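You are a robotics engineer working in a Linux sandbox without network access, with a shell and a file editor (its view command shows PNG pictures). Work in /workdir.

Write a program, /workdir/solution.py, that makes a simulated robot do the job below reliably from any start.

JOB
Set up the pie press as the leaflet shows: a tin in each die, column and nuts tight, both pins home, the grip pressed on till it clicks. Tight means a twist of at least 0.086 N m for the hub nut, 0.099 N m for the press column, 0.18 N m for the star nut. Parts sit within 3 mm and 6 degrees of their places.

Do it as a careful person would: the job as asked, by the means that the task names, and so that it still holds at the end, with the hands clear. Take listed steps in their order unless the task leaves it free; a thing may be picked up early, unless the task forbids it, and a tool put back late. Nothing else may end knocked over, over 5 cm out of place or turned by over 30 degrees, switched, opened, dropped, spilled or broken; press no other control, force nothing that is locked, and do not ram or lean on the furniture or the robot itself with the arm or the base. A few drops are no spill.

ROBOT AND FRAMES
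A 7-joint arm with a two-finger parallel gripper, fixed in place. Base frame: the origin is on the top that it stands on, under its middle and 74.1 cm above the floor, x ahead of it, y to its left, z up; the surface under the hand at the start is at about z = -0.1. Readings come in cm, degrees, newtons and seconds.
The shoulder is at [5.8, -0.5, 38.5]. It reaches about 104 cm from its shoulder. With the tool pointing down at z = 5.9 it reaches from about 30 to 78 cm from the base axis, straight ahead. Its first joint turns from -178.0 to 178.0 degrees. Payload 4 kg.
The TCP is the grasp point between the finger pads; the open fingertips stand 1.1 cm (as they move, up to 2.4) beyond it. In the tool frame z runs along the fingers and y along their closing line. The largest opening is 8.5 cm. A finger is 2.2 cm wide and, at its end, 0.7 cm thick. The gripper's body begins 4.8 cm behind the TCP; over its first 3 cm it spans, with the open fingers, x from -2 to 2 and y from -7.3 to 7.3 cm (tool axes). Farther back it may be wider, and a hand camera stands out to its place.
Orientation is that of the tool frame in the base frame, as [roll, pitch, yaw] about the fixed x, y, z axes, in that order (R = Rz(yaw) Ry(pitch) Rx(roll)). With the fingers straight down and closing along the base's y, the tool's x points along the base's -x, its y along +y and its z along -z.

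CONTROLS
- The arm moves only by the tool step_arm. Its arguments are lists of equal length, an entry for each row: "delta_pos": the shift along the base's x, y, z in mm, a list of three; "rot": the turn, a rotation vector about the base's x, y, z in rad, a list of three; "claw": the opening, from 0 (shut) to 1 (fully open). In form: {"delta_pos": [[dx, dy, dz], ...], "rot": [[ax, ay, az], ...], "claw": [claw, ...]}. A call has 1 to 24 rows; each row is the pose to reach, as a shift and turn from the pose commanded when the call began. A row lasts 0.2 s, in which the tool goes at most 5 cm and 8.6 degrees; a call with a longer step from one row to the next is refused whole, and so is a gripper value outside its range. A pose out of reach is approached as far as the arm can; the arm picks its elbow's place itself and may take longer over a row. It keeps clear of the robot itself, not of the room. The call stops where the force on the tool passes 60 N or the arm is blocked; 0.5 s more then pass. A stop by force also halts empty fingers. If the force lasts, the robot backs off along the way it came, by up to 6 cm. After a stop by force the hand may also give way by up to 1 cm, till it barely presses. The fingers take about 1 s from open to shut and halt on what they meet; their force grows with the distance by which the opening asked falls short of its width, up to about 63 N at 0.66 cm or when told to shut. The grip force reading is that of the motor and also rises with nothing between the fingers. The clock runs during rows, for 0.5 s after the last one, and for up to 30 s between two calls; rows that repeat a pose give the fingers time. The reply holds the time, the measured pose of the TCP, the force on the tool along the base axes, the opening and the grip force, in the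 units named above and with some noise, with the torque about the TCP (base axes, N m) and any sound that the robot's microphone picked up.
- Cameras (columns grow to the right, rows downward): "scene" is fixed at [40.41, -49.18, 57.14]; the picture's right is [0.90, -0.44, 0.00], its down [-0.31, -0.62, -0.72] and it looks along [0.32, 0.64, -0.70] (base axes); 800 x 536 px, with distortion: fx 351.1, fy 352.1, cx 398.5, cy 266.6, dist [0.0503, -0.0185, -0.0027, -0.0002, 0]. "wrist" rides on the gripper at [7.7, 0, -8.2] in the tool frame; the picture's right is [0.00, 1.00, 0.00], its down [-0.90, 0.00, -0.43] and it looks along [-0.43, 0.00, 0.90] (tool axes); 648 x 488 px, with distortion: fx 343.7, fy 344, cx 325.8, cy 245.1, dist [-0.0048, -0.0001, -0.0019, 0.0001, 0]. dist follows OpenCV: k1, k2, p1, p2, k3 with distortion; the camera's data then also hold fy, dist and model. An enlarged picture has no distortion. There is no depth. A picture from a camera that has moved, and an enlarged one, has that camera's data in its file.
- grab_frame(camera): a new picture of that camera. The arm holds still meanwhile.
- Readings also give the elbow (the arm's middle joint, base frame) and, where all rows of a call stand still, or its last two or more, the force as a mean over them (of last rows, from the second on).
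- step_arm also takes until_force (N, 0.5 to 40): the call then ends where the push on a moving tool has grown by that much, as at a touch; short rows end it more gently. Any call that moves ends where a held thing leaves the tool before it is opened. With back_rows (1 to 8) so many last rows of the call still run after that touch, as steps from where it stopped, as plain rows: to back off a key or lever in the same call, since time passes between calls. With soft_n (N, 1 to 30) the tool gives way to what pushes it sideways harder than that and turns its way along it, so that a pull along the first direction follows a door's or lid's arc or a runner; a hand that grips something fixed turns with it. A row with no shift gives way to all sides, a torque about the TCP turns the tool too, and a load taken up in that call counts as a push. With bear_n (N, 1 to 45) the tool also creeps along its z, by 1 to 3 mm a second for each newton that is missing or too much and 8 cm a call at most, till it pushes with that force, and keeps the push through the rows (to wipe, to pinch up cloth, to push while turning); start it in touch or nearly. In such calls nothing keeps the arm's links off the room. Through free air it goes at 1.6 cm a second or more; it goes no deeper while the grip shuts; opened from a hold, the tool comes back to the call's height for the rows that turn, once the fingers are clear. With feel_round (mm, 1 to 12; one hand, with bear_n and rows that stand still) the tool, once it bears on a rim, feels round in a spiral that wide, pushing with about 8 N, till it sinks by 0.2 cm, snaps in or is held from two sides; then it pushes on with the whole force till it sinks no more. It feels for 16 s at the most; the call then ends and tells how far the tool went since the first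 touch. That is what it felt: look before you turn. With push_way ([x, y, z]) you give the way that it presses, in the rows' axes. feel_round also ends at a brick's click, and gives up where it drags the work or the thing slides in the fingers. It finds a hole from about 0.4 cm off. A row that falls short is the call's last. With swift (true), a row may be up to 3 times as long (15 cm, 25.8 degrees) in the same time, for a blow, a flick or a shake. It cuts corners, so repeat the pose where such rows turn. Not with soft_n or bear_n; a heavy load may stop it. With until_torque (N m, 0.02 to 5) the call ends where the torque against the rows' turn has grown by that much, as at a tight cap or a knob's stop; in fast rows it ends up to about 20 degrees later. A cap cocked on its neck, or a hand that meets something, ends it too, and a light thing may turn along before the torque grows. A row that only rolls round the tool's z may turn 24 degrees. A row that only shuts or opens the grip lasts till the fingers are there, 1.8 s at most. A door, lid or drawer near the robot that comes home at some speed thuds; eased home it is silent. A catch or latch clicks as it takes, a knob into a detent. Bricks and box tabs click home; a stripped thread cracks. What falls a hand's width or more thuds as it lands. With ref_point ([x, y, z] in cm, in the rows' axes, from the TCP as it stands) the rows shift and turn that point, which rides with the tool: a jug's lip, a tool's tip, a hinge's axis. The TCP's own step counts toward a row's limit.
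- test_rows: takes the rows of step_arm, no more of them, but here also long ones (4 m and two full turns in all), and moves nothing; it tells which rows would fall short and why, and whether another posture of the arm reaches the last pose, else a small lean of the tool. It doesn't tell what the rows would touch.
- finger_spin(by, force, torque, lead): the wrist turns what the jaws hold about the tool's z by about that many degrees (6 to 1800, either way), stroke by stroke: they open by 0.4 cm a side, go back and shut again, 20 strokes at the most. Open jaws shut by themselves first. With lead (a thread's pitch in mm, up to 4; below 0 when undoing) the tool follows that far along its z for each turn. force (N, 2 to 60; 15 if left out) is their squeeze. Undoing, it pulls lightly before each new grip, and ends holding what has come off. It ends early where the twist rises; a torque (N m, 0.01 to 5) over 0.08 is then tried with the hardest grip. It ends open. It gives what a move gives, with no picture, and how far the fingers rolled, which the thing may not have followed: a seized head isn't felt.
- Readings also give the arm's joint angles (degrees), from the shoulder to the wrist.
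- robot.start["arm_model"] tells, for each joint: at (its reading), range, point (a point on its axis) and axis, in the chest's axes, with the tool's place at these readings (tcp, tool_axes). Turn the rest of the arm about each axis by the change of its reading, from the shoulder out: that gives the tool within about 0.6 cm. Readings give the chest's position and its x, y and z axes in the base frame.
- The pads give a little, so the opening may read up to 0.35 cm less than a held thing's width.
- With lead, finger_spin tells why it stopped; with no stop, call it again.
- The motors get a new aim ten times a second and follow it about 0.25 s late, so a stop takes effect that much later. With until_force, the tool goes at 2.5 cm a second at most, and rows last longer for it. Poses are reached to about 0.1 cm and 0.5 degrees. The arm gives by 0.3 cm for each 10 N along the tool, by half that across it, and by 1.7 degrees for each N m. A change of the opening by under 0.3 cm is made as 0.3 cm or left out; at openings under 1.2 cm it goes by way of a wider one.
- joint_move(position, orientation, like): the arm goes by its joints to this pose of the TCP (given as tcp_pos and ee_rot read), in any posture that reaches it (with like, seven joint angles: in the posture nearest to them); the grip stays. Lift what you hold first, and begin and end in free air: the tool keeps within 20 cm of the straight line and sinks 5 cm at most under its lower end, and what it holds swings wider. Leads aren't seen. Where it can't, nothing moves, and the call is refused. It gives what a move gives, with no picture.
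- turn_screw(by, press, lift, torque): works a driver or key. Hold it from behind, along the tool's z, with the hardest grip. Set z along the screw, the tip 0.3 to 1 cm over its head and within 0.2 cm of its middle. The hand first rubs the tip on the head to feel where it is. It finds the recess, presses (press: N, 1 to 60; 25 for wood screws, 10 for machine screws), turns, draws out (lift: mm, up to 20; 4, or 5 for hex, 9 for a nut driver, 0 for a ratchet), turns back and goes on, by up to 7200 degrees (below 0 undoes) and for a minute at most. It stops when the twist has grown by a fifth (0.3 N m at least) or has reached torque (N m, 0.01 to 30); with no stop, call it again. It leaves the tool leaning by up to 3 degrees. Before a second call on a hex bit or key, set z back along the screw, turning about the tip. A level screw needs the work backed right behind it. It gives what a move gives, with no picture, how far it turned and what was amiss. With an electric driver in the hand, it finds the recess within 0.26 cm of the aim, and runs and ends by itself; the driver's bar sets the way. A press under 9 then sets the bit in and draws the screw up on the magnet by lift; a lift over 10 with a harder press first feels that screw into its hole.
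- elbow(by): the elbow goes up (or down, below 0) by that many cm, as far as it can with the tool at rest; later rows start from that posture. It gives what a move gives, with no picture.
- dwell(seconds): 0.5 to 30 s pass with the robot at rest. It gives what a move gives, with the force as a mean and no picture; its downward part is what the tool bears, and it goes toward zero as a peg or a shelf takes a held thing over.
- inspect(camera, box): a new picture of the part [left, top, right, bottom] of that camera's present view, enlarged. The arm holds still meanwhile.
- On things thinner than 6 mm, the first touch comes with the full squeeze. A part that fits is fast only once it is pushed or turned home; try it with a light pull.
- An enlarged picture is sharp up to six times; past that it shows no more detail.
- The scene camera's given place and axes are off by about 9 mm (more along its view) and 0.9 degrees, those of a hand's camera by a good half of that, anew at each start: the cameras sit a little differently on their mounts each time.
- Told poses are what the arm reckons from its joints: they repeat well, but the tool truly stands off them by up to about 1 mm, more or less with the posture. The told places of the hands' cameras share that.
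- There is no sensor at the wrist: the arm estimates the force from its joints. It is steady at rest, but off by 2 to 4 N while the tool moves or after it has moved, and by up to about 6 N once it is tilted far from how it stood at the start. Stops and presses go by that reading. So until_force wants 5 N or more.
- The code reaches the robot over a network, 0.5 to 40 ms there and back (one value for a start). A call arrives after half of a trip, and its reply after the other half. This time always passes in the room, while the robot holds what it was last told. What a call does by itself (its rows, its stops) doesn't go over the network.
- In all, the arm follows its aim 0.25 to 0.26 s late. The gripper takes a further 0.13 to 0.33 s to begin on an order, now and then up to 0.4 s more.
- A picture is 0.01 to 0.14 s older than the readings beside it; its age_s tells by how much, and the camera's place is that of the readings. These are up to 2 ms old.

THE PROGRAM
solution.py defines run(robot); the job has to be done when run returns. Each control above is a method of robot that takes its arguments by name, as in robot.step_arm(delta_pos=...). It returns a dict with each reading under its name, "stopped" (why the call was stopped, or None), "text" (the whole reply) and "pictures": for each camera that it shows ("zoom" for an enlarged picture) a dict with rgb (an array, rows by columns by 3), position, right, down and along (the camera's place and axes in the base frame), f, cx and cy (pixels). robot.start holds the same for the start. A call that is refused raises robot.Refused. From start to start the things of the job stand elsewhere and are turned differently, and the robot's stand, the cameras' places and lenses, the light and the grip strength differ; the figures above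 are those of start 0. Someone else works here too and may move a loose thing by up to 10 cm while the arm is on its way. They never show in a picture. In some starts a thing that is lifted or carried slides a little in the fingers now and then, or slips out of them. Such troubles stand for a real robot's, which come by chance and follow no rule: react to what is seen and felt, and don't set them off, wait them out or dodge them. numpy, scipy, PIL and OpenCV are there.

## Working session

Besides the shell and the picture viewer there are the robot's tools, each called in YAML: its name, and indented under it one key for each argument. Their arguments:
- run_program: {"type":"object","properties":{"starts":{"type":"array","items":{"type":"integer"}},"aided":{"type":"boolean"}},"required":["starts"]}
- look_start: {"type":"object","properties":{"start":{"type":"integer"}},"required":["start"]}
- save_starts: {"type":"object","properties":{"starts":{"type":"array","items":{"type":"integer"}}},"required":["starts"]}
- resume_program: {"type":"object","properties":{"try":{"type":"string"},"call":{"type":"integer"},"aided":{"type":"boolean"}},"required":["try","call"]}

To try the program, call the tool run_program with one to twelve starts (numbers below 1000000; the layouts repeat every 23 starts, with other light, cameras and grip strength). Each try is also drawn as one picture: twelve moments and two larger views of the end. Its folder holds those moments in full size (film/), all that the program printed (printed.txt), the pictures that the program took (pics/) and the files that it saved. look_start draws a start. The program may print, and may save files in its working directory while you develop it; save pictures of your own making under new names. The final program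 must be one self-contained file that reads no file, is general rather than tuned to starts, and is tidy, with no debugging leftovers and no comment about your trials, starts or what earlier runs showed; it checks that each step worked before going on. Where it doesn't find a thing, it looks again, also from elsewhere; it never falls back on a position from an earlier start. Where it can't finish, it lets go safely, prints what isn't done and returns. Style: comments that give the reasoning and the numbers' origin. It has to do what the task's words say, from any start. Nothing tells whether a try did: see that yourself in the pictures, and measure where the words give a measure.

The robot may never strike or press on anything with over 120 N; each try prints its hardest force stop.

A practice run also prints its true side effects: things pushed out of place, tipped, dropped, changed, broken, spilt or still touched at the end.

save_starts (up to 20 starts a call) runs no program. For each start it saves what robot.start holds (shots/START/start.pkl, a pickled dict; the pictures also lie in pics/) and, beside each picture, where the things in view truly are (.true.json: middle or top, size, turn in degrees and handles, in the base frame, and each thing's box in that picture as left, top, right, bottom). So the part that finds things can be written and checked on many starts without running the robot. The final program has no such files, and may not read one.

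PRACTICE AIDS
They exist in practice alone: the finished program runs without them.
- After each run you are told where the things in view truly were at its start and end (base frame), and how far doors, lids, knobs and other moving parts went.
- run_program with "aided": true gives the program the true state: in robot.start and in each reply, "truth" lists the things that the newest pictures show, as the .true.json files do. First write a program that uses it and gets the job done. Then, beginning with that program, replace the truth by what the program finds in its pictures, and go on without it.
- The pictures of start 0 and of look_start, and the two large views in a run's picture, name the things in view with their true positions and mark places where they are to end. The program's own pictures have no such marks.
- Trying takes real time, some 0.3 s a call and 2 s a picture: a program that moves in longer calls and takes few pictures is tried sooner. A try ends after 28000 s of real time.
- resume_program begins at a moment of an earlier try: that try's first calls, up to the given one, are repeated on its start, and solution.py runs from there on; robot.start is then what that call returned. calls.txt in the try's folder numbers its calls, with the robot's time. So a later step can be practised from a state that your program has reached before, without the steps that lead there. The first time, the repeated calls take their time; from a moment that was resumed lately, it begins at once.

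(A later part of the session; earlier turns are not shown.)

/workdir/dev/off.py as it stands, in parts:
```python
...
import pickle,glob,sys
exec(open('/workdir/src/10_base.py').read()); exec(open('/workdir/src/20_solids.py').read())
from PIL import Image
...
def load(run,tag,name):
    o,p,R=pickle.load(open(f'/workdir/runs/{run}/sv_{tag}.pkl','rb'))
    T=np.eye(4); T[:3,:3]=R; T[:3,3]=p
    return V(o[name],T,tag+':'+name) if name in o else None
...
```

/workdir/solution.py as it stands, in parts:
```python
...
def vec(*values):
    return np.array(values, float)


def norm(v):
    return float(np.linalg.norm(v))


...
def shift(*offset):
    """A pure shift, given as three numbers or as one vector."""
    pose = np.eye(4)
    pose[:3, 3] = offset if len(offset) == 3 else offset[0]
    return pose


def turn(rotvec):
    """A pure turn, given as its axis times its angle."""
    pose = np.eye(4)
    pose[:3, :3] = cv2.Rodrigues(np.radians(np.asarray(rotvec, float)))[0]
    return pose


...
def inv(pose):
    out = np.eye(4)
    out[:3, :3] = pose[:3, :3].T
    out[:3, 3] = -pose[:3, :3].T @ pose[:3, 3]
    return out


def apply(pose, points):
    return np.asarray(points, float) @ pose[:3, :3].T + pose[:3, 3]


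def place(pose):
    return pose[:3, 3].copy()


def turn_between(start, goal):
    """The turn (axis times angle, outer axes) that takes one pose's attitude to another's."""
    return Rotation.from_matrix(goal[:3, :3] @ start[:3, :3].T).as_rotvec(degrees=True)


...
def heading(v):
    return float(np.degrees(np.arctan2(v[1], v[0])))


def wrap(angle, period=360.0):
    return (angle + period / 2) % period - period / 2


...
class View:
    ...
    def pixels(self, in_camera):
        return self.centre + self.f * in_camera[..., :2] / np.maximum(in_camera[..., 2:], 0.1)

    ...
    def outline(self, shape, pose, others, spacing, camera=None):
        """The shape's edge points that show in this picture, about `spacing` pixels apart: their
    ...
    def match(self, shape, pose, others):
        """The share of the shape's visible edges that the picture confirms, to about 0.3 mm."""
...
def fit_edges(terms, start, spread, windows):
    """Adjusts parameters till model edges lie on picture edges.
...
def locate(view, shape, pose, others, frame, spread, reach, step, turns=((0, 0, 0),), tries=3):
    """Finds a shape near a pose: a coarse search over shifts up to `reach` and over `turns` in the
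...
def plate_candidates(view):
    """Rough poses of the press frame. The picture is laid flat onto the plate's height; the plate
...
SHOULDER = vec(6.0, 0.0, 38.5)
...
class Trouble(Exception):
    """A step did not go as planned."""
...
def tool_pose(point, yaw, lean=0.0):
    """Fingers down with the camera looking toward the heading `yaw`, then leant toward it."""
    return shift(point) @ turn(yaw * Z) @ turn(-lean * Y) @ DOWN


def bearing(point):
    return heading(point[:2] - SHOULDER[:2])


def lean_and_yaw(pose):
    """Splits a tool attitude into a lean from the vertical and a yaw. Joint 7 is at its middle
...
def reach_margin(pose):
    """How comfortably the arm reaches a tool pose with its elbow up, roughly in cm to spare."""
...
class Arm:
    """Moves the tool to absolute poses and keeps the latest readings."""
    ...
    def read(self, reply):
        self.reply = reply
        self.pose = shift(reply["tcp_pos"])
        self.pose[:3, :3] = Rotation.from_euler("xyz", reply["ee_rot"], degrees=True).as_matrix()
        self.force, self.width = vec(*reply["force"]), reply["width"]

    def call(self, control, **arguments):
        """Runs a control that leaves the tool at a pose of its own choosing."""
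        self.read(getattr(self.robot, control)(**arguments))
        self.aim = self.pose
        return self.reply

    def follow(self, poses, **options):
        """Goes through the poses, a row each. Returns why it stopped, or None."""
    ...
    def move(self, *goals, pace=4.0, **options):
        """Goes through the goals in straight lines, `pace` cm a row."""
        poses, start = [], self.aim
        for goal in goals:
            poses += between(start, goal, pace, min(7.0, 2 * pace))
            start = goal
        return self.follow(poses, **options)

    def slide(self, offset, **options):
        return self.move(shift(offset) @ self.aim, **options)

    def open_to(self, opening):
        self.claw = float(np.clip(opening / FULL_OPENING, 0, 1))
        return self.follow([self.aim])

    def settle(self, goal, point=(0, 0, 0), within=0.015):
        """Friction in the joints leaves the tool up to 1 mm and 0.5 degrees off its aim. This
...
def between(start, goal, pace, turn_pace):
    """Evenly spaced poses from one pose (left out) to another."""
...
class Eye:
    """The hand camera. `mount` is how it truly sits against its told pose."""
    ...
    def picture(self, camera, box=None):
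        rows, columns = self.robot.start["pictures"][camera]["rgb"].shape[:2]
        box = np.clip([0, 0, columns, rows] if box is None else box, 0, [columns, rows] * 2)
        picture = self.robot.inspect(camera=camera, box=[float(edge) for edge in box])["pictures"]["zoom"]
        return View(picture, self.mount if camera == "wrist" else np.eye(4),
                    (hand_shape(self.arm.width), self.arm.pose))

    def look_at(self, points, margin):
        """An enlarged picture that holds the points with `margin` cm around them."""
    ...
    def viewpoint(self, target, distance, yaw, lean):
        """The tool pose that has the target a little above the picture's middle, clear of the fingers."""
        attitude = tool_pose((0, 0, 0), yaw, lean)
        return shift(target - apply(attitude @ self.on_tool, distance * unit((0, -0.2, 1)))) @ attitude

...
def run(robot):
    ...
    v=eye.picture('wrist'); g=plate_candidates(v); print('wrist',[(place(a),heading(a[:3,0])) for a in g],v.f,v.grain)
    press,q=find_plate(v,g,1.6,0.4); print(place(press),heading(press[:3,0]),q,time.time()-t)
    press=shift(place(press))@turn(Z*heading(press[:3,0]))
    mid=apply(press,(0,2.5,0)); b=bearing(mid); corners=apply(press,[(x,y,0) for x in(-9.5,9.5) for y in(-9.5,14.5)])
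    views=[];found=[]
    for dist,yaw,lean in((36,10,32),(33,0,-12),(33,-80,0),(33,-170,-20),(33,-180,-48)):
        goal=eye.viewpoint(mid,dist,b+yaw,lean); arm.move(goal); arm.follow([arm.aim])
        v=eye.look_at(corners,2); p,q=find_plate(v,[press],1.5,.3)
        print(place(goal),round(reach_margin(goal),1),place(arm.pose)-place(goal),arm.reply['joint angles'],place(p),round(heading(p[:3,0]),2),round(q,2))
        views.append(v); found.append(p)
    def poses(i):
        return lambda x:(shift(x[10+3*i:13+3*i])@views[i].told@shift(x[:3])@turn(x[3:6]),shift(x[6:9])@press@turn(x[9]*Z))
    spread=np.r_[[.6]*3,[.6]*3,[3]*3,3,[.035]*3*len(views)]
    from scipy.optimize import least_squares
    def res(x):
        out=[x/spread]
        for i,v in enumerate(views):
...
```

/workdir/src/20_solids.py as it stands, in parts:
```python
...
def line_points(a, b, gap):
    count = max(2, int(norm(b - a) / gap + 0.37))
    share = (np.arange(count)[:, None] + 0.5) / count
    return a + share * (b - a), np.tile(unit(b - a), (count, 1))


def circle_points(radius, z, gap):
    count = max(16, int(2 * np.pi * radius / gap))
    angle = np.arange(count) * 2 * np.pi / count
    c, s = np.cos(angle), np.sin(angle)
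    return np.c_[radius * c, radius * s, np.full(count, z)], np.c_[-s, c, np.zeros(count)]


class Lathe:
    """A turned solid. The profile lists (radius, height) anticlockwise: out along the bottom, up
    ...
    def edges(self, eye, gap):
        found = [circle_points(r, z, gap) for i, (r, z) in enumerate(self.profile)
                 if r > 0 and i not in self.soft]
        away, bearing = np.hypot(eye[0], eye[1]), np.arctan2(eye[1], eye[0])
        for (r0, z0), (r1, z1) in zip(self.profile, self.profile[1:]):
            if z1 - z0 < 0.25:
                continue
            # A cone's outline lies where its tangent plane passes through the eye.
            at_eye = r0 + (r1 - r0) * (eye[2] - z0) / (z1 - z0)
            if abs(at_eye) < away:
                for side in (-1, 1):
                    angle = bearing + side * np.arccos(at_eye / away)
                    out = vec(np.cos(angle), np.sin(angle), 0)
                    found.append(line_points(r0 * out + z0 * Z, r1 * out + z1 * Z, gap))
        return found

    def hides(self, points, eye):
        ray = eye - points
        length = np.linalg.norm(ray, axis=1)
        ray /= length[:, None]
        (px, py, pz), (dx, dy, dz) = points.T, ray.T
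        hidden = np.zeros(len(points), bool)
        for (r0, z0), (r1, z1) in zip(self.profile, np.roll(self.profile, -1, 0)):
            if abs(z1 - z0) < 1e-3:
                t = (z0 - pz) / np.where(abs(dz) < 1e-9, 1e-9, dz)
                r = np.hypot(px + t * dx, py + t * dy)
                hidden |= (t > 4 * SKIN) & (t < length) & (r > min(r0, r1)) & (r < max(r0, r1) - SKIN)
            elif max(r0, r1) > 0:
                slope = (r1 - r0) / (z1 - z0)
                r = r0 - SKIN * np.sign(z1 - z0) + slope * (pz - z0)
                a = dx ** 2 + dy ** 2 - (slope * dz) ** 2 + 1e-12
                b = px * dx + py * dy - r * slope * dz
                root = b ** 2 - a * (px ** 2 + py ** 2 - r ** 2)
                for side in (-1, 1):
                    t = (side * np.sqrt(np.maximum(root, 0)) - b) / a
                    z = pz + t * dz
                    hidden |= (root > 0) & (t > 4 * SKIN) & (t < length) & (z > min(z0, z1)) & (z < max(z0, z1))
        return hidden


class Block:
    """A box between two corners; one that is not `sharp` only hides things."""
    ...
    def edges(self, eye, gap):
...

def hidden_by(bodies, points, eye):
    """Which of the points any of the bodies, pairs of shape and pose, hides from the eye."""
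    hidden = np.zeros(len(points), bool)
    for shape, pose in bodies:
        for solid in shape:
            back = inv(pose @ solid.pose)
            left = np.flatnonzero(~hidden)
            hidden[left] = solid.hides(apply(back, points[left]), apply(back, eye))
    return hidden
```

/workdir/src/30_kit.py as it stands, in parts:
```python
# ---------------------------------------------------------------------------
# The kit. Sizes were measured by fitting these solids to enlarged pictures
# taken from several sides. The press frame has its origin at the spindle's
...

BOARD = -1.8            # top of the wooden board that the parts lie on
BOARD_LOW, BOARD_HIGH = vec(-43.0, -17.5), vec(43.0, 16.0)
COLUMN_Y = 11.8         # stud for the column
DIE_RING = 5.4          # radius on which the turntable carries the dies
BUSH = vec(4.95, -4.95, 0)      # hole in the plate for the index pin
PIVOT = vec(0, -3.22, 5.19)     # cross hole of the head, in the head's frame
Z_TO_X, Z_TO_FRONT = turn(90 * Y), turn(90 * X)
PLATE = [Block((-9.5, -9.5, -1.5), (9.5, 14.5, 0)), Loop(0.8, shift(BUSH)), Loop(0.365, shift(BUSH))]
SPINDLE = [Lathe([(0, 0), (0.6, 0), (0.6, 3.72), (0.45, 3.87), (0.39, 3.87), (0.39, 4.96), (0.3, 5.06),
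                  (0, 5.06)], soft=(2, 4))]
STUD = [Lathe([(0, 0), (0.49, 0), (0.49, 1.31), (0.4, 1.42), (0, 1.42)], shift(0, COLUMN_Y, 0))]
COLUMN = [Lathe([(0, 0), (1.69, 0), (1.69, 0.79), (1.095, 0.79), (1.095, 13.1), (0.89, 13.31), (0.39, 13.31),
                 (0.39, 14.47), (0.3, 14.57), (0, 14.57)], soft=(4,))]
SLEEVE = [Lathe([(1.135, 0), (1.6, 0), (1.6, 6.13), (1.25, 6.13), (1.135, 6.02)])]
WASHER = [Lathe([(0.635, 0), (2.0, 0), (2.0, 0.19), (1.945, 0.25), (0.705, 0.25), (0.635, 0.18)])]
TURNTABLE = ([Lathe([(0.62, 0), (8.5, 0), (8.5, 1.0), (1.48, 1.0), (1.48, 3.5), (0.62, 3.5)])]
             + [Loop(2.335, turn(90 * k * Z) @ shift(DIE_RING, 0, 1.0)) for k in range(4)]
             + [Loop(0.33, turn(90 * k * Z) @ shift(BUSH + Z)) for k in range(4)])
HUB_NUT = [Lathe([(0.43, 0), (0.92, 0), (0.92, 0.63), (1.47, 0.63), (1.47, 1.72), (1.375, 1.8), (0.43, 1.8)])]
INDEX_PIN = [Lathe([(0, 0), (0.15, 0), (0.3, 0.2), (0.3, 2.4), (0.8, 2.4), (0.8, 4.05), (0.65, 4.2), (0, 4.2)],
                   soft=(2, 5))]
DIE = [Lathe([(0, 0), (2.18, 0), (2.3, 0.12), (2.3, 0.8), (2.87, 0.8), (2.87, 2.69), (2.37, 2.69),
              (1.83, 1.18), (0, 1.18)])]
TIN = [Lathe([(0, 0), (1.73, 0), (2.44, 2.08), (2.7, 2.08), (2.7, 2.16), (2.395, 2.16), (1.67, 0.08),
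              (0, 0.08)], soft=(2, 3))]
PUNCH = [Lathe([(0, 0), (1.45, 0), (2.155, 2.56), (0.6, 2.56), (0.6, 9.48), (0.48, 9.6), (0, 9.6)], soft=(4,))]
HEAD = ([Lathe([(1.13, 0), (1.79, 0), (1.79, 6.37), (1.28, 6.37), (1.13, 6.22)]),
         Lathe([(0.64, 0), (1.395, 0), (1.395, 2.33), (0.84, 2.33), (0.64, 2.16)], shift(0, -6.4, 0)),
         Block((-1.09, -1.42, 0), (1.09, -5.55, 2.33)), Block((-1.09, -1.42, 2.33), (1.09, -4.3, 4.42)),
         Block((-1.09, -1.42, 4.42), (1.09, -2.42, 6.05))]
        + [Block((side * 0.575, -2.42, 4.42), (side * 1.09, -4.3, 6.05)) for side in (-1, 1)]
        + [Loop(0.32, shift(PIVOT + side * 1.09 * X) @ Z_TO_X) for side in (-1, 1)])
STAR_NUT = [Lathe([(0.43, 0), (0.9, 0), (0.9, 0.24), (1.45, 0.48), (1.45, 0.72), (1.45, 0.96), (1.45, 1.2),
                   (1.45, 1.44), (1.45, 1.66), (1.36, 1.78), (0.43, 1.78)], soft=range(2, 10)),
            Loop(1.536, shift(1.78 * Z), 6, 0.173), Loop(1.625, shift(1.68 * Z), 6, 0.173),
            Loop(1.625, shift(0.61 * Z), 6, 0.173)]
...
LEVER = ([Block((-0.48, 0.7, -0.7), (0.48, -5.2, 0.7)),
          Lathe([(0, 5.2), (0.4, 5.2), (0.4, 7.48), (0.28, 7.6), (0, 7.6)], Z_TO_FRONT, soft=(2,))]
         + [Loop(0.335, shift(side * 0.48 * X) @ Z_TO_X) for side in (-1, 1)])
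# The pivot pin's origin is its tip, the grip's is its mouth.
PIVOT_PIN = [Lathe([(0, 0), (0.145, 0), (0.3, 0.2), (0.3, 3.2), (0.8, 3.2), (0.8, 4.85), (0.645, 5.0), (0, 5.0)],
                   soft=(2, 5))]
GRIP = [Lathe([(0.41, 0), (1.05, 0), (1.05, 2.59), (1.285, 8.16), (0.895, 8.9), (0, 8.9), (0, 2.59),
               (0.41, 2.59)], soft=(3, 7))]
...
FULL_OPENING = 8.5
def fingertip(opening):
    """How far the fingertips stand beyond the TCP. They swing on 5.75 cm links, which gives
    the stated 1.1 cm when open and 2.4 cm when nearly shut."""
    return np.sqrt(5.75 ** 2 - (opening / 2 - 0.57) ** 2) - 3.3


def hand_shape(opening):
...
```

```bash
cd /workdir; sed -i 's/^BOARD = -1.8  /BOARD = -1.75 /' src/30_kit.py
python3 - <<'E'
s=open('/workdir/src/20_solids.py').read()
s=s.replace('''        return found

    def hides(self, points, eye):
        ray = eye - points
        length''','''        return found

    def surface(self, gap):
        rings = [self.profile]
        for a, b in zip(self.profile, self.profile[1:]):
            if norm(b - a) > 1.5 * gap:
                rings.append(line_points(a, b, gap)[0])
        return np.vstack([circle_points(r, z, gap)[0] for r, z in np.vstack(rings)])

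    def hides(self, points, eye):
        ray = eye - points
        length''')
s=s.replace('''        return found

    def hides(self, points, eye):
        ray = eye - points + 1e-9''','''        return found

    def surface(self, gap):
        axes = [np.linspace(a, b, int((b - a) / gap) + 2) for a, b in zip(self.low, self.high)]
        points = np.stack(np.meshgrid(*axes), -1).reshape(-1, 3)
        return points[((points == self.low) | (points == self.high)).any(1)]

    def hides(self, points, eye):
        ray = eye - points + 1e-9''')
s=s.replace('''    def hides(self, points, eye):
        return np.zeros''','''    def surface(self, gap):
        return self.edges(None, gap)[0][0]

    def hides(self, points, eye):
        return np.zeros''')
s=s.replace('''def hidden_by(''','''def surface_of(shape, gap=0.5):
    return np.vstack([apply(solid.pose, solid.surface(gap)) for solid in shape])


def hidden_by(''')
open('/workdir/src/20_solids.py','w').write(s)
E
cat > src/60_plan.py <<'E'


# ---------------------------------------------------------------------------
# Parts, ways to hold them, and room for the hand.
# ---------------------------------------------------------------------------

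class Hold:
    """A way to pinch a part: the fingers close across `width` round `point` and their tips pass it
    by `bite`. At a lean of 0 they point along the part's -z; `spins` turn them about that axis."""

    def __init__(self, point, width, bite, leans=(0,), spins=range(0, 360, 10), cost=0.0, gap=0.6):
        self.point, self.width, self.bite = vec(*point), width, bite
        self.leans, self.spins, self.cost, self.gap = leans, spins, cost, gap

    def tool(self, lean, spin):
        """The tool's pose in the part's frame."""
        return tool_pose(self.point, spin, lean) @ shift((self.bite - fingertip(self.width)) * Z)


class Body:
    """Something with a shape and a pose in the base frame."""

    def __init__(self, name, shape, pose):
        self.name, self.shape, self.pose = name, shape, pose
        self.cloud = surface_of(shape)
        self.box = Block(self.cloud.min(0), self.cloud.max(0))
        self.middle = (self.box.low + self.box.high) / 2

    def points(self, pose=None):
        return apply(self.pose if pose is None else pose, self.cloud)


class Part(Body):
    """A loose part. It looks the same after a turn of `repeat` degrees about its z (0: any turn);
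    `squeeze` is how far under its width the fingers are asked to close."""

    def __init__(self, name, shape, pose, holds, repeat=0, squeeze=0.7):
        super().__init__(name, shape, pose)
        self.holds, self.repeat, self.squeeze = holds, repeat, squeeze
        self.home = pose


def either_way(*leans):
    return sorted({sign * lean for lean in leans for sign in (-1, 1)}, key=abs)


def lay_out(press):
    """The parts where the board presents them, and the fixed things. A part's place on the board
    only says where to look first: each is found in a picture before it is touched."""
    def at(x, y, z=0.0):
        return press @ shift(x, y, BOARD + z)

    slight, steep = either_way(0, 10, 20, 30), either_way(*range(0, 75, 5))
    parts = [
        Part("column", COLUMN, at(16, 11.5), [Hold((0, 0, 11.6), 2.19, 1.7)]),
        Part("sleeve", SLEEVE, at(23.5, 11.5), [Hold((0, 0, 5.6), 3.15, 0.5)]),
        Part("washer", WASHER, at(-17, 4, 0.82), [Hold((0, 0, 0.125), 4.0, 0.3)], squeeze=0.4),
        Part("turntable", TURNTABLE, at(-32.5, 5.5, 0.8), [Hold((0, 0, 2.6), 2.96, 0.85, steep)], repeat=90),
        Part("hub nut", HUB_NUT, at(-17, 11.5), [Hold((0, 0, 1.2), 2.95, 0.75)]),
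        Part("index pin", INDEX_PIN, at(13.5, -12.5, 0.16), [Hold((0, 0, 3.4), 1.6, 0.6)]),
        Part("punch", PUNCH, at(39, 4), [Hold((0, 0, 8.0), 1.2, 1.5)]),
        Part("head", HEAD, at(31, 11), [Hold((0, -3.1, 4.4), 2.18, 1.4, slight, (90, 270))], repeat=360),
        Part("lever", LEVER, at(15.5, 4.5, 1.48), [Hold((0, -3.0, 0), 0.96, 0.45, (0,), (90, 270))], repeat=360),
        Part("star nut", STAR_NUT, at(39, 11.5), [Hold((0, 0, 1.2), 3.2, 0.75, (0,), range(0, 360, 60))], repeat=60),
        Part("pivot pin", PIVOT_PIN, at(26.8, -5.5, 1.57) @ Z_TO_X, [Hold((0, 0, 4.9), 1.6, 0.7, either_way(90))]),
        Part("grip", GRIP, at(22.57, 4.2, 1.76) @ Z_TO_FRONT, [Hold((0, 0, 4.4), 2.3, 1.1, either_way(90))])]
    for k, spot in enumerate([(-16, -4.5), (-21, -12.5), (-30, -12.5), (-39, -12.5)], 1):
        parts.append(Part(f"die {k}", DIE, at(*spot), [Hold((0, 0, 2.15), 5.75, 0.6, steep)]))
    for k, spot in enumerate([(21, -13), (30, -13), (39, -13), (39, -4.5)], 1):
        parts.append(Part(f"tin {k}", TIN, at(*spot), [Hold((0, 0, 2.1), 5.1, 0.42)], squeeze=0.4))

    rests = [("washer's peg", at(-17, 4), Lathe([(0, 0), (1.3, 0), (1.3, 0.8), (0.55, 0.8), (0.45, 1.5), (0, 1.5)])),
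             ("turntable's peg", at(-32.5, 5.5), Lathe([(0, 0), (1.3, 0), (1.3, 0.8), (0.55, 0.8), (0.45, 2), (0, 2)])),
             ("index pin's holder", at(13.5, -12.5), Lathe([(0, 0), (0.9, 0), (0.9, 2.52), (0, 2.52)])),
             ("lever's rest", at(15.5, 1.9), Block((-0.45, -2.85, 0), (0.45, 2.85, 0.78))),
             ("grip's front rest", at(22.57, 3.0), Block((-1.5, -0.3, 0), (1.5, 0.3, 1.8))),
             ("grip's rear rest", at(22.57, -3.3), Block((-1.7, -0.3, 0), (1.7, 0.3, 1.8))),
             ("pivot pin's front rest", at(27.9, -5.5), Block((-0.3, -0.7, 0), (0.3, 0.7, 1.5))),
             ("pivot pin's rear rest", at(31.0, -5.5), Block((-0.55, -0.45, 0), (0.55, 0.45, 0.77)))]
    fixed = [Body("plate", PLATE, press), Body("spindle", SPINDLE, press), Body("stud", STUD, press)]
    fixed += [Body(name, [solid], pose) for name, pose, solid in rests]
    return {part.name: part for part in parts}, fixed


def box_distances(points, low, high):
    """The least distance from any of the points to each box; below zero inside it."""
    outside = np.maximum(low[:, None] - points, points - high[:, None])
    return (np.linalg.norm(np.maximum(outside, 0), axis=2) + np.minimum(outside.max(2), 0)).min(1)


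class Room:
    """Tells how much room the hand has among the bodies."""

    def __init__(self, press, bodies):
        self.press = press
        self.clouds = [np.float32(body.points()) for body in bodies]
        # The leaflet's stand leans away from the board's rear edge; this slope covers it.
        slope = [(x, 19 + 0.5 * z, z - 3) for x in range(-40, 26, 2) for z in range(0, 32, 2)]
        self.clouds.append(np.float32(apply(press, slope)))
        self.middles = np.array([(c.min(0) + c.max(0)) / 2 for c in self.clouds])
        self.radii = np.array([np.linalg.norm(c - m, axis=1).max() for c, m in zip(self.clouds, self.middles)])

    def gaps(self, tool, boxes, enough):
        """Gaps from each box of the tool to the board (first row) and to each body nearer than `enough`."""
        low, high = np.float32([b.low for b in boxes]), np.float32([b.high for b in boxes])
        lowest = tool[2, 3] + np.minimum(low * tool[2, :3], high * tool[2, :3]).sum(1)
        rows = [lowest - self.press[2, 3] - BOARD]
        back = np.float32(inv(tool))
        for cloud, middle, radius in zip(self.clouds, apply(back, self.middles), self.radii):
            near = box_distances(middle[None], low, high) < radius + enough
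            if near.any():
                row = np.full(len(boxes), float(enough))
                row[near] = box_distances(cloud @ back[:3, :3].T + back[:3, 3], low[near], high[near])
                rows.append(row)
        return np.array(rows)

    def cost(self, tool, openings, way_out):
        """What speaks against working at this tool pose and leaving it by the offset `way_out`."""
        margin = min(reach_margin(tool), reach_margin(shift(way_out) @ tool))
        if margin < 0:
            return np.inf
        cost = 3 * max(0, 1 - margin / 3) ** 2
        boxes = [box for opening in openings for box in hand_shape(opening)]
        # The fingers' boxes are exact and have to come close; the rest of the hand is known less well.
        finger = np.array([box.low[2] > -4 for box in boxes])
        least, ample = np.where(finger, 0.03, 0.15), np.where(finger, 0.7, 2.0)
        for share in (0, 0.4, 1):
            gaps = self.gaps(shift(share * way_out) @ tool, boxes, 2.0)
            if (gaps < least).any():
                return np.inf
            tight = np.maximum(0, 1 - gaps / ample) ** 2
            cost += 2 * (tight[:, finger].max(1).sum() + tight[:, ~finger].max(1).sum())
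        return cost

    def route(self, start, goal, boxes):
        """Corners of a way between two tool poses: up, across and down, as low as leaves 2 cm
        all round, since a part that slips out should not fall far."""
        ends = min(self.gaps(pose, boxes, 2.0).min() for pose in (start, goal))
        if norm((place(goal) - place(start))[:2]) < 4 and self.passable([start, goal], boxes, min(1.0, ends - 0.1)):
            return [goal]
        middle = (place(start) + place(goal)) / 2
        easy = tool_pose(apply(turn(bearing(middle) * Z), 55 * X) + SHOULDER * X, bearing(middle) - 90)
        for via in ([], [easy]):
            for height in np.arange(min(start[2, 3], goal[2, 3]), 42, 2.0):
                corners = [shift(max(0, height - pose[2, 3]) * Z) @ pose for pose in [start] + via + [goal]]
                if self.passable(corners, boxes, 2.0):
                    return corners + [goal]
        raise Trouble("no clear way for the hand")

    def passable(self, corners, boxes, gap):
        poses = [corners[0]] + [p for a, b in zip(corners, corners[1:]) for p in between(a, b, 2.0, 10)]
        return (all(reach_margin(pose) > -0.2 for pose in poses)
                and all(self.gaps(pose, boxes, gap).min() >= gap for pose in poses))
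E
cat > dev/e4.py <<'E'

import pickle,time,functools,os
from scipy.optimize import least_squares
np.set_printoptions(precision=2,suppress=True,linewidth=200)
log=functools.partial(print,file=open('log.txt','w',buffering=1))
BASE = PLATE + SPINDLE + STUD
NP=[0]
def dump(view,tag,items):
    NP[0]+=1; im=np.uint8(view.image)
    for sh,P,oth in items:
        p,n,w=view.outline(sh,P,oth,8)
        for q in view.pixels(apply(inv(view.pose)@P,p)): cv2.circle(im,(int(q[0]*8),int(q[1]*8)),9,(255,0,255),-1,cv2.LINE_AA,3)
    cv2.imwrite(f'o{NP[0]:03d}_{tag.replace(" ","")}.jpg',im[...,::-1])
def six(P): return np.r_[place(P),turn_between(np.eye(4),P)]
def extra(r): return {k:v for k,v in r.items() if k not in('text','truth','pictures','tcp_pos','ee_rot','elbow','chest position','chest axes','joint angles',"joints allow a turn about the tool's z of")}
def find_plate(view, guesses, reach, step):
    return max([locate(view,BASE,g,[],g,(2,2,1,0.6,0.6,4),(reach,reach,1.0),step,[(0,0,a) for a in(-2,0,2)]) for g in guesses],key=lambda f:f[1])
class Job:
    def __init__(s,robot):
        s.robot=robot; s.arm=Arm(robot); s.eye=Eye(robot,s.arm); s.held=None
    def calibrate(s):
        arm,eye=s.arm,s.eye
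        arm.slide(Z*max(0,37-arm.aim[2,3])); arm.move(tool_pose((50,0,37),-20))
        v=eye.picture('wrist'); press,q=find_plate(v,plate_candidates(v),1.6,0.4)
        press=shift(place(press))@turn(Z*heading(press[:3,0]))
        mid=apply(press,(0,2.5,0)); b=bearing(mid); corners=apply(press,[(x,y,0) for x in(-9.5,9.5) for y in(-9.5,14.5)])
        views=[];found=[]
        for dist,yaw,lean in((37,-15,20),(35,-15,-10),(35,-90,0),(35,-175,-20),(36,-175,12)):
            goal=eye.viewpoint(mid,dist,b+yaw,lean); arm.move(goal)
            if yaw==-90: arm.call('elbow',by=20); log(extra(arm.reply))
            arm.follow([arm.aim])
            v=eye.look_at(corners,2); p,q=find_plate(v,[press],1.5,.3)
            log(place(goal),round(reach_margin(goal),1),arm.reply['joint angles'],round(q,2)); views.append(v); found.append(p)
        def poses(i):
            return lambda x:(shift(x[10+3*i:13+3*i])@views[i].told@shift(x[:3])@turn(x[3:6]),shift(x[6:9])@press@turn(x[9]*Z))
        spread=np.r_[[.6]*3,[.6]*3,[3]*3,3,[.035]*3*len(views)]
        def res(x):
            out=[x/spread]
            for i,v in enumerate(views):
                c,p=poses(i)(x); out.append((v.pixels(apply(inv(c)@p@inv(press),corners))-v.pixels(apply(inv(v.pose)@found[i]@inv(press),corners))).ravel())
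            return np.concatenate(out)
        x=fit_edges([(v,BASE,[],poses(i)) for i,v in enumerate(views)],least_squares(res,spread*0).x,spread,(.15,.08,.04,.04)); log(x)
        s.press=poses(0)(x)[1]; eye.mount=shift(x[:3])@turn(x[3:6])
        s.parts,s.fixed=lay_out(s.press); s.done=[]
    def save(s,tag):
        log('=== state',tag,'t',s.arm.reply['t'])
        pickle.dump((s.press,s.eye.mount,{n:p.pose for n,p in s.parts.items()},s.done,{c:p for c,p in s.robot.start['pictures'].items()},s.eye.on_tool),open(f'state_{tag}.pkl','wb'))
    def bodies(s,*skip): return [b for b in list(s.parts.values())+s.fixed if b not in skip and b is not s.held]
    def others(s,point,*skip):
        out=[(b.shape,b.pose) for b in s.bodies(*skip) if norm(apply(b.pose,b.middle)-point)<22]
        if s.held and s.held not in skip: out.append((s.held.shape,s.arm.pose@s.grasp))
        return out
    def travel(s,goal):
        boxes=hand_shape(s.arm.width)
        if s.held: p=s.held.points(s.grasp); boxes.append(Block(p.min(0),p.max(0)))
        way=Room(s.press,s.bodies()).route(s.arm.aim,goal,boxes)
        st=s.arm.move(*way,pace=3 if s.held else 4.5)
        if st or norm(place(s.arm.pose)-place(goal))>.3: log('TRAVEL',s.arm.reply['text']); raise Trouble('travel')
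    def truth(s,part,pose=None):
        c=apply(part.pose if pose is None else pose,part.middle); key=part.name.rstrip(' 1234')
        t=[t for t in s.arm.reply.get('truth',[]) if t['name'].endswith(key)]
        if not t: return ''
        t=min(t,key=lambda t:norm(t['centre']-c)); return f"truth d={(t['centre']-c)@s.press[:3,:3]} tilt {t['tilt']} yaw {t['yaw']}"
    def plan(s,part,seat,way=Z):
        room=Room(s.press,s.bodies(part)); best=np.inf,None
        for hold in part.holds:
            for lean in hold.leans:
                def costs(pose,gap,out):
                    c=[]
                    for spin in hold.spins:
                        T=pose@hold.tool(lean,spin); l,y=lean_and_yaw(T); base=norm(l)/12+abs(y-bearing(place(T))+90)/200
                        c.append(base+room.cost(T,(hold.width,hold.width+2*gap),-3*T[:3,2]) if base<best[0] and norm(l)<76 else np.inf)
                    return np.array(c)
                a=costs(part.pose,hold.gap,None)
                if not np.isfinite(a.min()): continue
                b=costs(seat,.3,None); sp=np.array(hold.spins); d=sp[:,None]-sp[None]
                tot=hold.cost+a[:,None]+b[None]+abs(wrap(d))/400
                if part.repeat: tot[d%part.repeat!=0]=np.inf
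                i,j=np.unravel_index(tot.argmin(),tot.shape)
                if tot[i,j]<best[0]: best=tot[i,j],(hold,lean,sp[i],sp[j])
        log('plan',part.name,round(best[0],2),best[1] and best[1][1:])
        return best[1]
    def sight(s,part):
        v=s.eye.look_at(part.points(),1.0); c=apply(part.pose,part.middle); oth=s.others(c,part)
        P,q=locate(v,part.shape,part.pose,oth,shift(c),(.5,.5,.04,0,0,2),(.45,.45,0),.15)
        log(' sight',part.name,six(inv(part.pose)@P),round(q,2),s.truth(part,P)); dump(v,'s'+part.name,[(part.shape,P,oth)])
        if q<.45: raise Trouble('not seen')
        part.pose=P
    def pick(s,part,seat):
        hold,lean,a,b=s.plan(part,seat); arm=s.arm; G=hold.tool(lean,a)
        over=fingertip(hold.width)-apply(inv(G),part.cloud[np.hypot(*(part.cloud-hold.point)[:,:2].T)<3])[:,2].min()
        arm.claw=min(1,(hold.width+2*hold.gap)/FULL_OPENING); arm.follow([arm.aim])
        s.travel(part.pose@G@shift(-(over+2)*Z)); s.sight(part)
        T=part.pose@G
        arm.move(T@shift(-(over+.3)*Z))
        st=arm.move(T,until_force=12,pace=.5)
        if st: log('approach stop',st)
        arm.settle(T,within=.03)
        arm.open_to(hold.width-part.squeeze); log(' grip',hold.width,extra(arm.reply),'err',six(inv(T)@arm.pose),arm.reply['joint angles'])
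        s.held,s.hold=part,hold; s.grasp=inv(arm.pose)@part.pose
        st=arm.slide(3.2*Z,pace=1); log(' lift',st,arm.force,arm.width)
        return seat@turn((b-a)*Z)
    def inhand(s):
        part=s.held; P=s.arm.pose@s.grasp; v=s.eye.look_at(part.points(P),.7)
        F=s.arm.pose.copy(); F[:3,3]=apply(P,s.hold.point); oth=s.others(place(F),part)
        Q,q=locate(v,part.shape,P,oth,F,(.2,.04,.2,.5,3,.5),(.3,0,.3),.1,[(0,a,0) for a in(-2,0,2)])
        log(' inhand',six(inv(F)@Q@inv(P)@F),round(q,2),s.arm.width,s.truth(part,Q)); dump(v,'h'+part.name,[(part.shape,Q,oth)])
        s.grasp=inv(s.arm.pose)@Q
    def target(s,point,names,size=3.0):
        v=s.eye.look_at([point],size); bs=[b for b in s.bodies() if b.name in names]
        terms=[(v,b.shape,s.others(point,b),lambda x,b=b:(v.pose,shift(x)@b.pose)) for b in bs]
        x=fit_edges(terms,np.zeros(3),(.08,.08,.03),(.08,.04,.02))
        log(' target',x,[round(v.match(b.shape,shift(x)@b.pose,t[2]),2) for b,t in zip(bs,terms)]); dump(v,'t'+s.held.name,[(b.shape,shift(x)@b.pose,t[2]) for b,t in zip(bs,terms)])
        return shift(x)
    def offer(s,seat,depth,names,way=Z,lead=(0,0,0),size=3):
        arm=s.arm; T=seat@inv(s.grasp)
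        s.travel(shift((depth+2.5)*way)@T); s.inhand()
        if names: seat=s.target(apply(seat,lead)+depth*way,names,size)@seat
        T=seat@inv(s.grasp); pre=shift((depth+.25)*way)@T
        arm.move(pre,pace=1.5); arm.settle(pre,apply(s.grasp,lead))
        log(' offered err',apply(arm.pose@s.grasp,lead)-apply(pre@s.grasp,lead),turn_between(pre,arm.pose))
        s.seat=seat; return seat
    def gap(s,way=Z): return (place(s.arm.pose@s.grasp)-place(s.seat))@way
    def push(s,way=Z,force=8,beyond=.3):
        f0=s.arm.force; st=s.arm.slide(-(s.gap(way)+beyond)*way,pace=.4,until_force=force)
        log(' push gap',round(s.gap(way),3),'dF',s.arm.force-f0,extra(s.arm.reply))
    def release(s,final=None,spread=(.2,.2,.1,1,1,2)):
        arm,part=s.arm,s.held; part.pose=arm.pose@s.grasp if final is None else final
        arm.open_to(s.hold.width+.6); s.held=None; log(' open',extra(arm.reply))
        arm.move(arm.aim@shift(-(s.hold.bite+4.5)*Z),pace=1.5); s.check(part,spread)
    def check(s,part,spread=(.2,.2,.1,1,1,2)):
        v=s.eye.look_at(part.points(),1.0); c=apply(part.pose,part.middle); oth=s.others(c,part)
        P,q=locate(v,part.shape,part.pose,oth,shift(c),spread,(.3,.3,.3),.15,[(0,0,a) for a in range(-30,30,5)] if part.repeat==60 else [(0,0,0)]); part.pose=P
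        log(' check',part.name,six(inv(s.press)@P),round(q,2),s.truth(part,P)); dump(v,'c'+part.name,[(part.shape,P,oth)])
    def put(s,name,local,depth,names,beyond=.3,drop=0,size=3):
        part=s.parts[name]; seat=s.pick(part,s.press@shift(drop*Z)@local); seat=s.offer(seat,depth-drop,names,size=size); s.push(beyond=0 if drop else beyond); s.release(shift(-drop*Z)@seat)
    def screw(s,name,local,depth,names,lead,torque):
        part=s.parts[name]; seat=s.pick(part,s.press@local); seat=s.offer(seat,depth,names); s.push(force=6)
        for k in range(4):
            r=s.arm.call('finger_spin',by=1800,lead=lead,torque=torque); log(' spin gap',round(s.gap(),3),extra(r),r['joint angles'])
            if r['stopped']: break
        s.release(seat,(.2,.2,.1,1,1,40))
def steps(j):
    C=shift(0,COLUMN_Y,0)
    yield 'stage',lambda:j.put('die 4',shift(-3,-13.5,BOARD),0,[])
    yield 'column',lambda:j.screw('column',C,1.42,['plate','stud'],1.5,.2)
    yield 'sleeve',lambda:j.put('sleeve',C@shift(.8*Z),13.8,['column'],drop=1.9)
    yield 'washer',lambda:j.put('washer',np.eye(4),5.06,['plate','spindle'],drop=.25)
    yield 'turntable',lambda:j.put('turntable',shift(.25*Z),4.81,['plate','spindle'],size=9)
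    yield 'hub',lambda:j.screw('hub nut',shift(3.8*Z),1.26,['turntable','spindle'],1.25,.17)
    yield 'index',lambda:j.put('index pin',shift(BUSH-1.15*Z),2.4,['turntable'])
    spots=[(0,DIE_RING),(-DIE_RING,0),(DIE_RING,0),(0,-DIE_RING)]
    for k,p in zip((4,1,2,3),spots): yield f'die{k}',lambda:j.put(f'die {k}',shift(*p,.45),.8,['turntable'])
    for k,d,p in zip((1,2,3,4),(4,1,2,3),spots): yield f'tin{k}',lambda:j.put(f'tin {k}',shift(*p,1.63),1.5,[f'die {d}'],beyond=0)
    yield 'punch',lambda:j.put('punch',shift(0,DIE_RING,1.72),2.1,['tin 1','die 4'])
    yield 'head',lambda:j.put('head',C@shift(6.93*Z),7.64,['column'])
    yield 'lever',lambda:j.put('lever',inv(j.press)@j.parts['head'].pose@shift(PIVOT),1.6,['head'])
    yield 'star',lambda:j.screw('star nut',C@shift(13.3*Z),1.27,['column','head'],1.25,.3)
    def side(name,local,depth,names,force):
        part=j.parts[name]; seat=j.pick(part,local); way=seat[:3,2]; seat=j.offer(seat,depth,names,way); j.push(way,10); j.push(way,force,1.0); j.arm.slide(.1*way); j.release(seat)
    yield 'pin',lambda:side('pivot pin',j.parts['head'].pose@shift(PIVOT+(1.09-3.2)*X)@Z_TO_X,3.2,['head'],10)
    yield 'grip',lambda:side('grip',j.parts['lever'].pose@shift(-5.2*Y)@Z_TO_FRONT,2.4,['lever'],35)
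def run(robot):
    if RESUME:
        press,mount,poses,done,pics,on_tool=pickle.load(open(RESUME,'rb')); robot.start['pictures']=pics
        j=Job(robot); j.press,j.eye.mount,j.done,j.eye.on_tool=press,mount,done,on_tool; j.parts,j.fixed=lay_out(press)
        for n,p in poses.items(): j.parts[n].pose=p
    else:
        j=Job(robot); j.calibrate(); j.arm.follow([j.arm.aim]); j.save('cal')
    for n,f in steps(j):
        if n in j.done: continue
        t=time.time(); f(); j.done.append(n); j.arm.follow([j.arm.aim]); log(' real',round(time.time()-t)); j.save(n)
        if n==UNTIL: break
E
(cat src/[1-6]*.py dev/e4.py; echo "RESUME=None; UNTIL='index'") > solution.py
```

```text
(no output)
```

run_program:
  starts: [0]
  aided: true

```text
start 0: the program crashed; ended at 22 s after 20 calls; force stops 0; side effects: none; picture: runs/012_start0/film.png
truly, at the start (base frame, cm): thrust washer middle [70.9, -26.1, 2.3], turned 130.0 degrees; turntable middle [79.7, -38.9, 3.9], turned 130.0 degrees; index pin middle [63.8, 7.9, 3.7], turned 130.0 degrees; pie die middle [97.7, -32.2, 2.7], turned 130.0 degrees; pie tin middle [47.7, 27.7, 2.5], turned 130.0 degrees; pie die middle [91.9, -25.4, 2.7], turned 130.0 degrees; pie tin middle [53.5, 20.8, 2.5], turned 130.0 degrees; pie die middle [86.1, -18.5, 2.7], turned 130.0 degrees; pie tin middle [59.4, 13.9, 2.5], turned 130.0 degrees; pie die middle [76.7, -19.8, 2.7], turned 130.0 degrees; pie tin middle [41.2, 22.2, 2.5], turned 130.0 degrees; column sleeve middle [39.0, 0.0, 4.5], turned 130.0 degrees; press punch middle [34.8, 16.7, 6.2], turned 130.0 degrees; press head middle [36.9, 8.0, 4.6], turned 130.0 degrees; press lever middle [52.2, 0.6, 2.9], turned 130.0 degrees; pivot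 pin middle [48.3, 15.4, 3.0], turned 20.0 degrees
truly, at the end (base frame, cm): thrust washer middle [70.9, -26.1, 2.3], turned 130.0 degrees; turntable middle [79.7, -38.9, 3.9], turned 130.0 degrees; index pin middle [63.8, 7.9, 3.7], turned 130.0 degrees; pie die middle [97.7, -32.2, 2.7], turned 130.0 degrees; pie tin middle [47.7, 27.7, 2.5], turned 130.0 degrees; pie die middle [91.9, -25.4, 2.7], turned 130.0 degrees; pie tin middle [53.5, 20.8, 2.5], turned 130.0 degrees; pie die middle [86.1, -18.5, 2.7], turned 130.0 degrees; pie tin middle [59.4, 13.9, 2.5], turned 130.0 degrees; pie die middle [76.7, -19.8, 2.7], turned 130.0 degrees; pie tin middle [41.2, 22.2, 2.5], turned 130.0 degrees; column sleeve middle [39.0, 0.0, 4.5], turned 130.0 degrees; press punch middle [34.8, 16.7, 6.2], turned 130.0 degrees; press head middle [36.9, 8.0, 4.6], turned 130.0 degrees; press lever middle [52.2, 0.6, 2.9], turned 130.0 degrees; pivot pin middle [48.3, 15.4, 3.0], turned 20.0 degrees
Traceback (most recent call last):
  File "solution.py", line 1005, in run
    t=time.time(); f(); j.done.append(n); j.arm.follow([j.arm.aim]); log(' real',round(time.time()-t)); j.save(n)
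                   ~^^
  File "solution.py", line 978, in <lambda>
    yield 'stage',lambda:j.put('die 4',shift(-3,-13.5,BOARD),0,[])
                         ~~~~~^^^^^^^^^^^^^^^^^^^^^^^^^^^^^^^^^^^^
  File "solution.py", line 969, in put
    part=s.parts[name]; seat=s.pick(part,s.press@shift(drop*Z)@local); seat=s.offer(seat,depth-drop,names,size=size); s.push(beyond=0 if drop else beyond); s.release(shift(-drop*Z)@seat)
                             ~~~~~~^^^^^^^^^^^^^^^^^^^^^^^^^^^^^^^^^^
  File "solution.py", line 923, in pick
    hold,lean,a,b=s.plan(part,seat); arm=s.arm; G=hold.tool(lean,a)
    ^^^^^^^^^^^^^
TypeError: cannot unpack non-iterable NoneType object
```

```bash
cd /workdir; cat runs/012*/log.txt
```

```text
[52.05 -7.56 28.58] 8.6 [-37.7, 24.9, -45.0, 111.8, 44.5, 40.3, 118.0] 0.88
[ 64.82 -14.3   28.45] 4.2 [-27.1, 60.4, -43.8, 40.6, 32.3, 96.8, 152.4] 0.9
{'stopped': None, 't': 12.4, 'force': [-2.1, -0.7, 0.5], 'torque': [-0.01, -0.26, 0.01], 'width': 8.53, 'grasp_force': 0.0, 'out of reach, approached as far as the arm can': 'row 1'}
[ 61.65 -11.94  28.72] 10.0 [-16.2, 41.0, -7.4, 69.2, 4.9, 70.1, 86.1] 0.9
[ 53.28 -11.57  27.4 ] 7.0 [-7.1, 20.8, 11.2, 112.1, -15.0, 28.5, 21.1] 0.88
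[ 67.84 -13.57  28.91] 0.2 [-10.9, 66.5, 9.3, 16.2, -7.4, 109.7, 5.7] 0.85
[ 0.19 -0.08 -0.42  0.3   0.09 -0.09 -0.44  0.43  0.28  0.06 -0.   -0.01  0.03  0.01  0.01 -0.02 -0.02 -0.    0.   -0.   -0.02  0.01  0.01  0.01 -0.02]
=== state cal t 21.8
plan die 4 inf None
```

```bash
cd /workdir && ls && ls src dev runs && wc -l src/* dev/e4.py
```

```text
# Notes (pie press)
Leaflet (tmp/leaflet.png): 1 plate; 2 column on stud; 3 sleeve on column + washer on spindle; 4 turntable; 5 hub nut + index pin;
6 four dies; 7 four tins; 8 punch in the tin next to the column; 9 head over column+punch stem; 10 lever in the head's slot + star nut;
11 pivot pin (from the index pin's side); 12 grip on the lever tang (click).
Kit layout on the board is the same in all starts; board yaw 128..143 deg, shifted; far die at the limit of reach (104 cm). Start 3 does not run.
Arm = Kinova Gen3 + Robotiq 2F-85. dev/lib0.py + dev/eN.py -> solution.py for experiments.
dev
pics
runs
shots
solution.py
src
start0
tmp
dev:
defs2.py
e1.py
e2.py
e3.py
e4.py
lib0.py
o1.py
o2.py
o3.py
o4.py
off.py

runs:
002_start1
004_start5
005_start5
006_start5
007_start5
008_start0
009_start0
010_start0
010_start1
010_start5
011_start0
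011_start1
011_start5
012_start0

src:
10_base.py
20_solids.py
30_kit.py
40_vision.py
50_arm.py
60_plan.py
   74 src/10_base.py
  149 src/20_solids.py
   87 src/30_kit.py
  215 src/40_vision.py
  155 src/50_arm.py
  153 src/60_plan.py
  173 dev/e4.py
 1006 total
```

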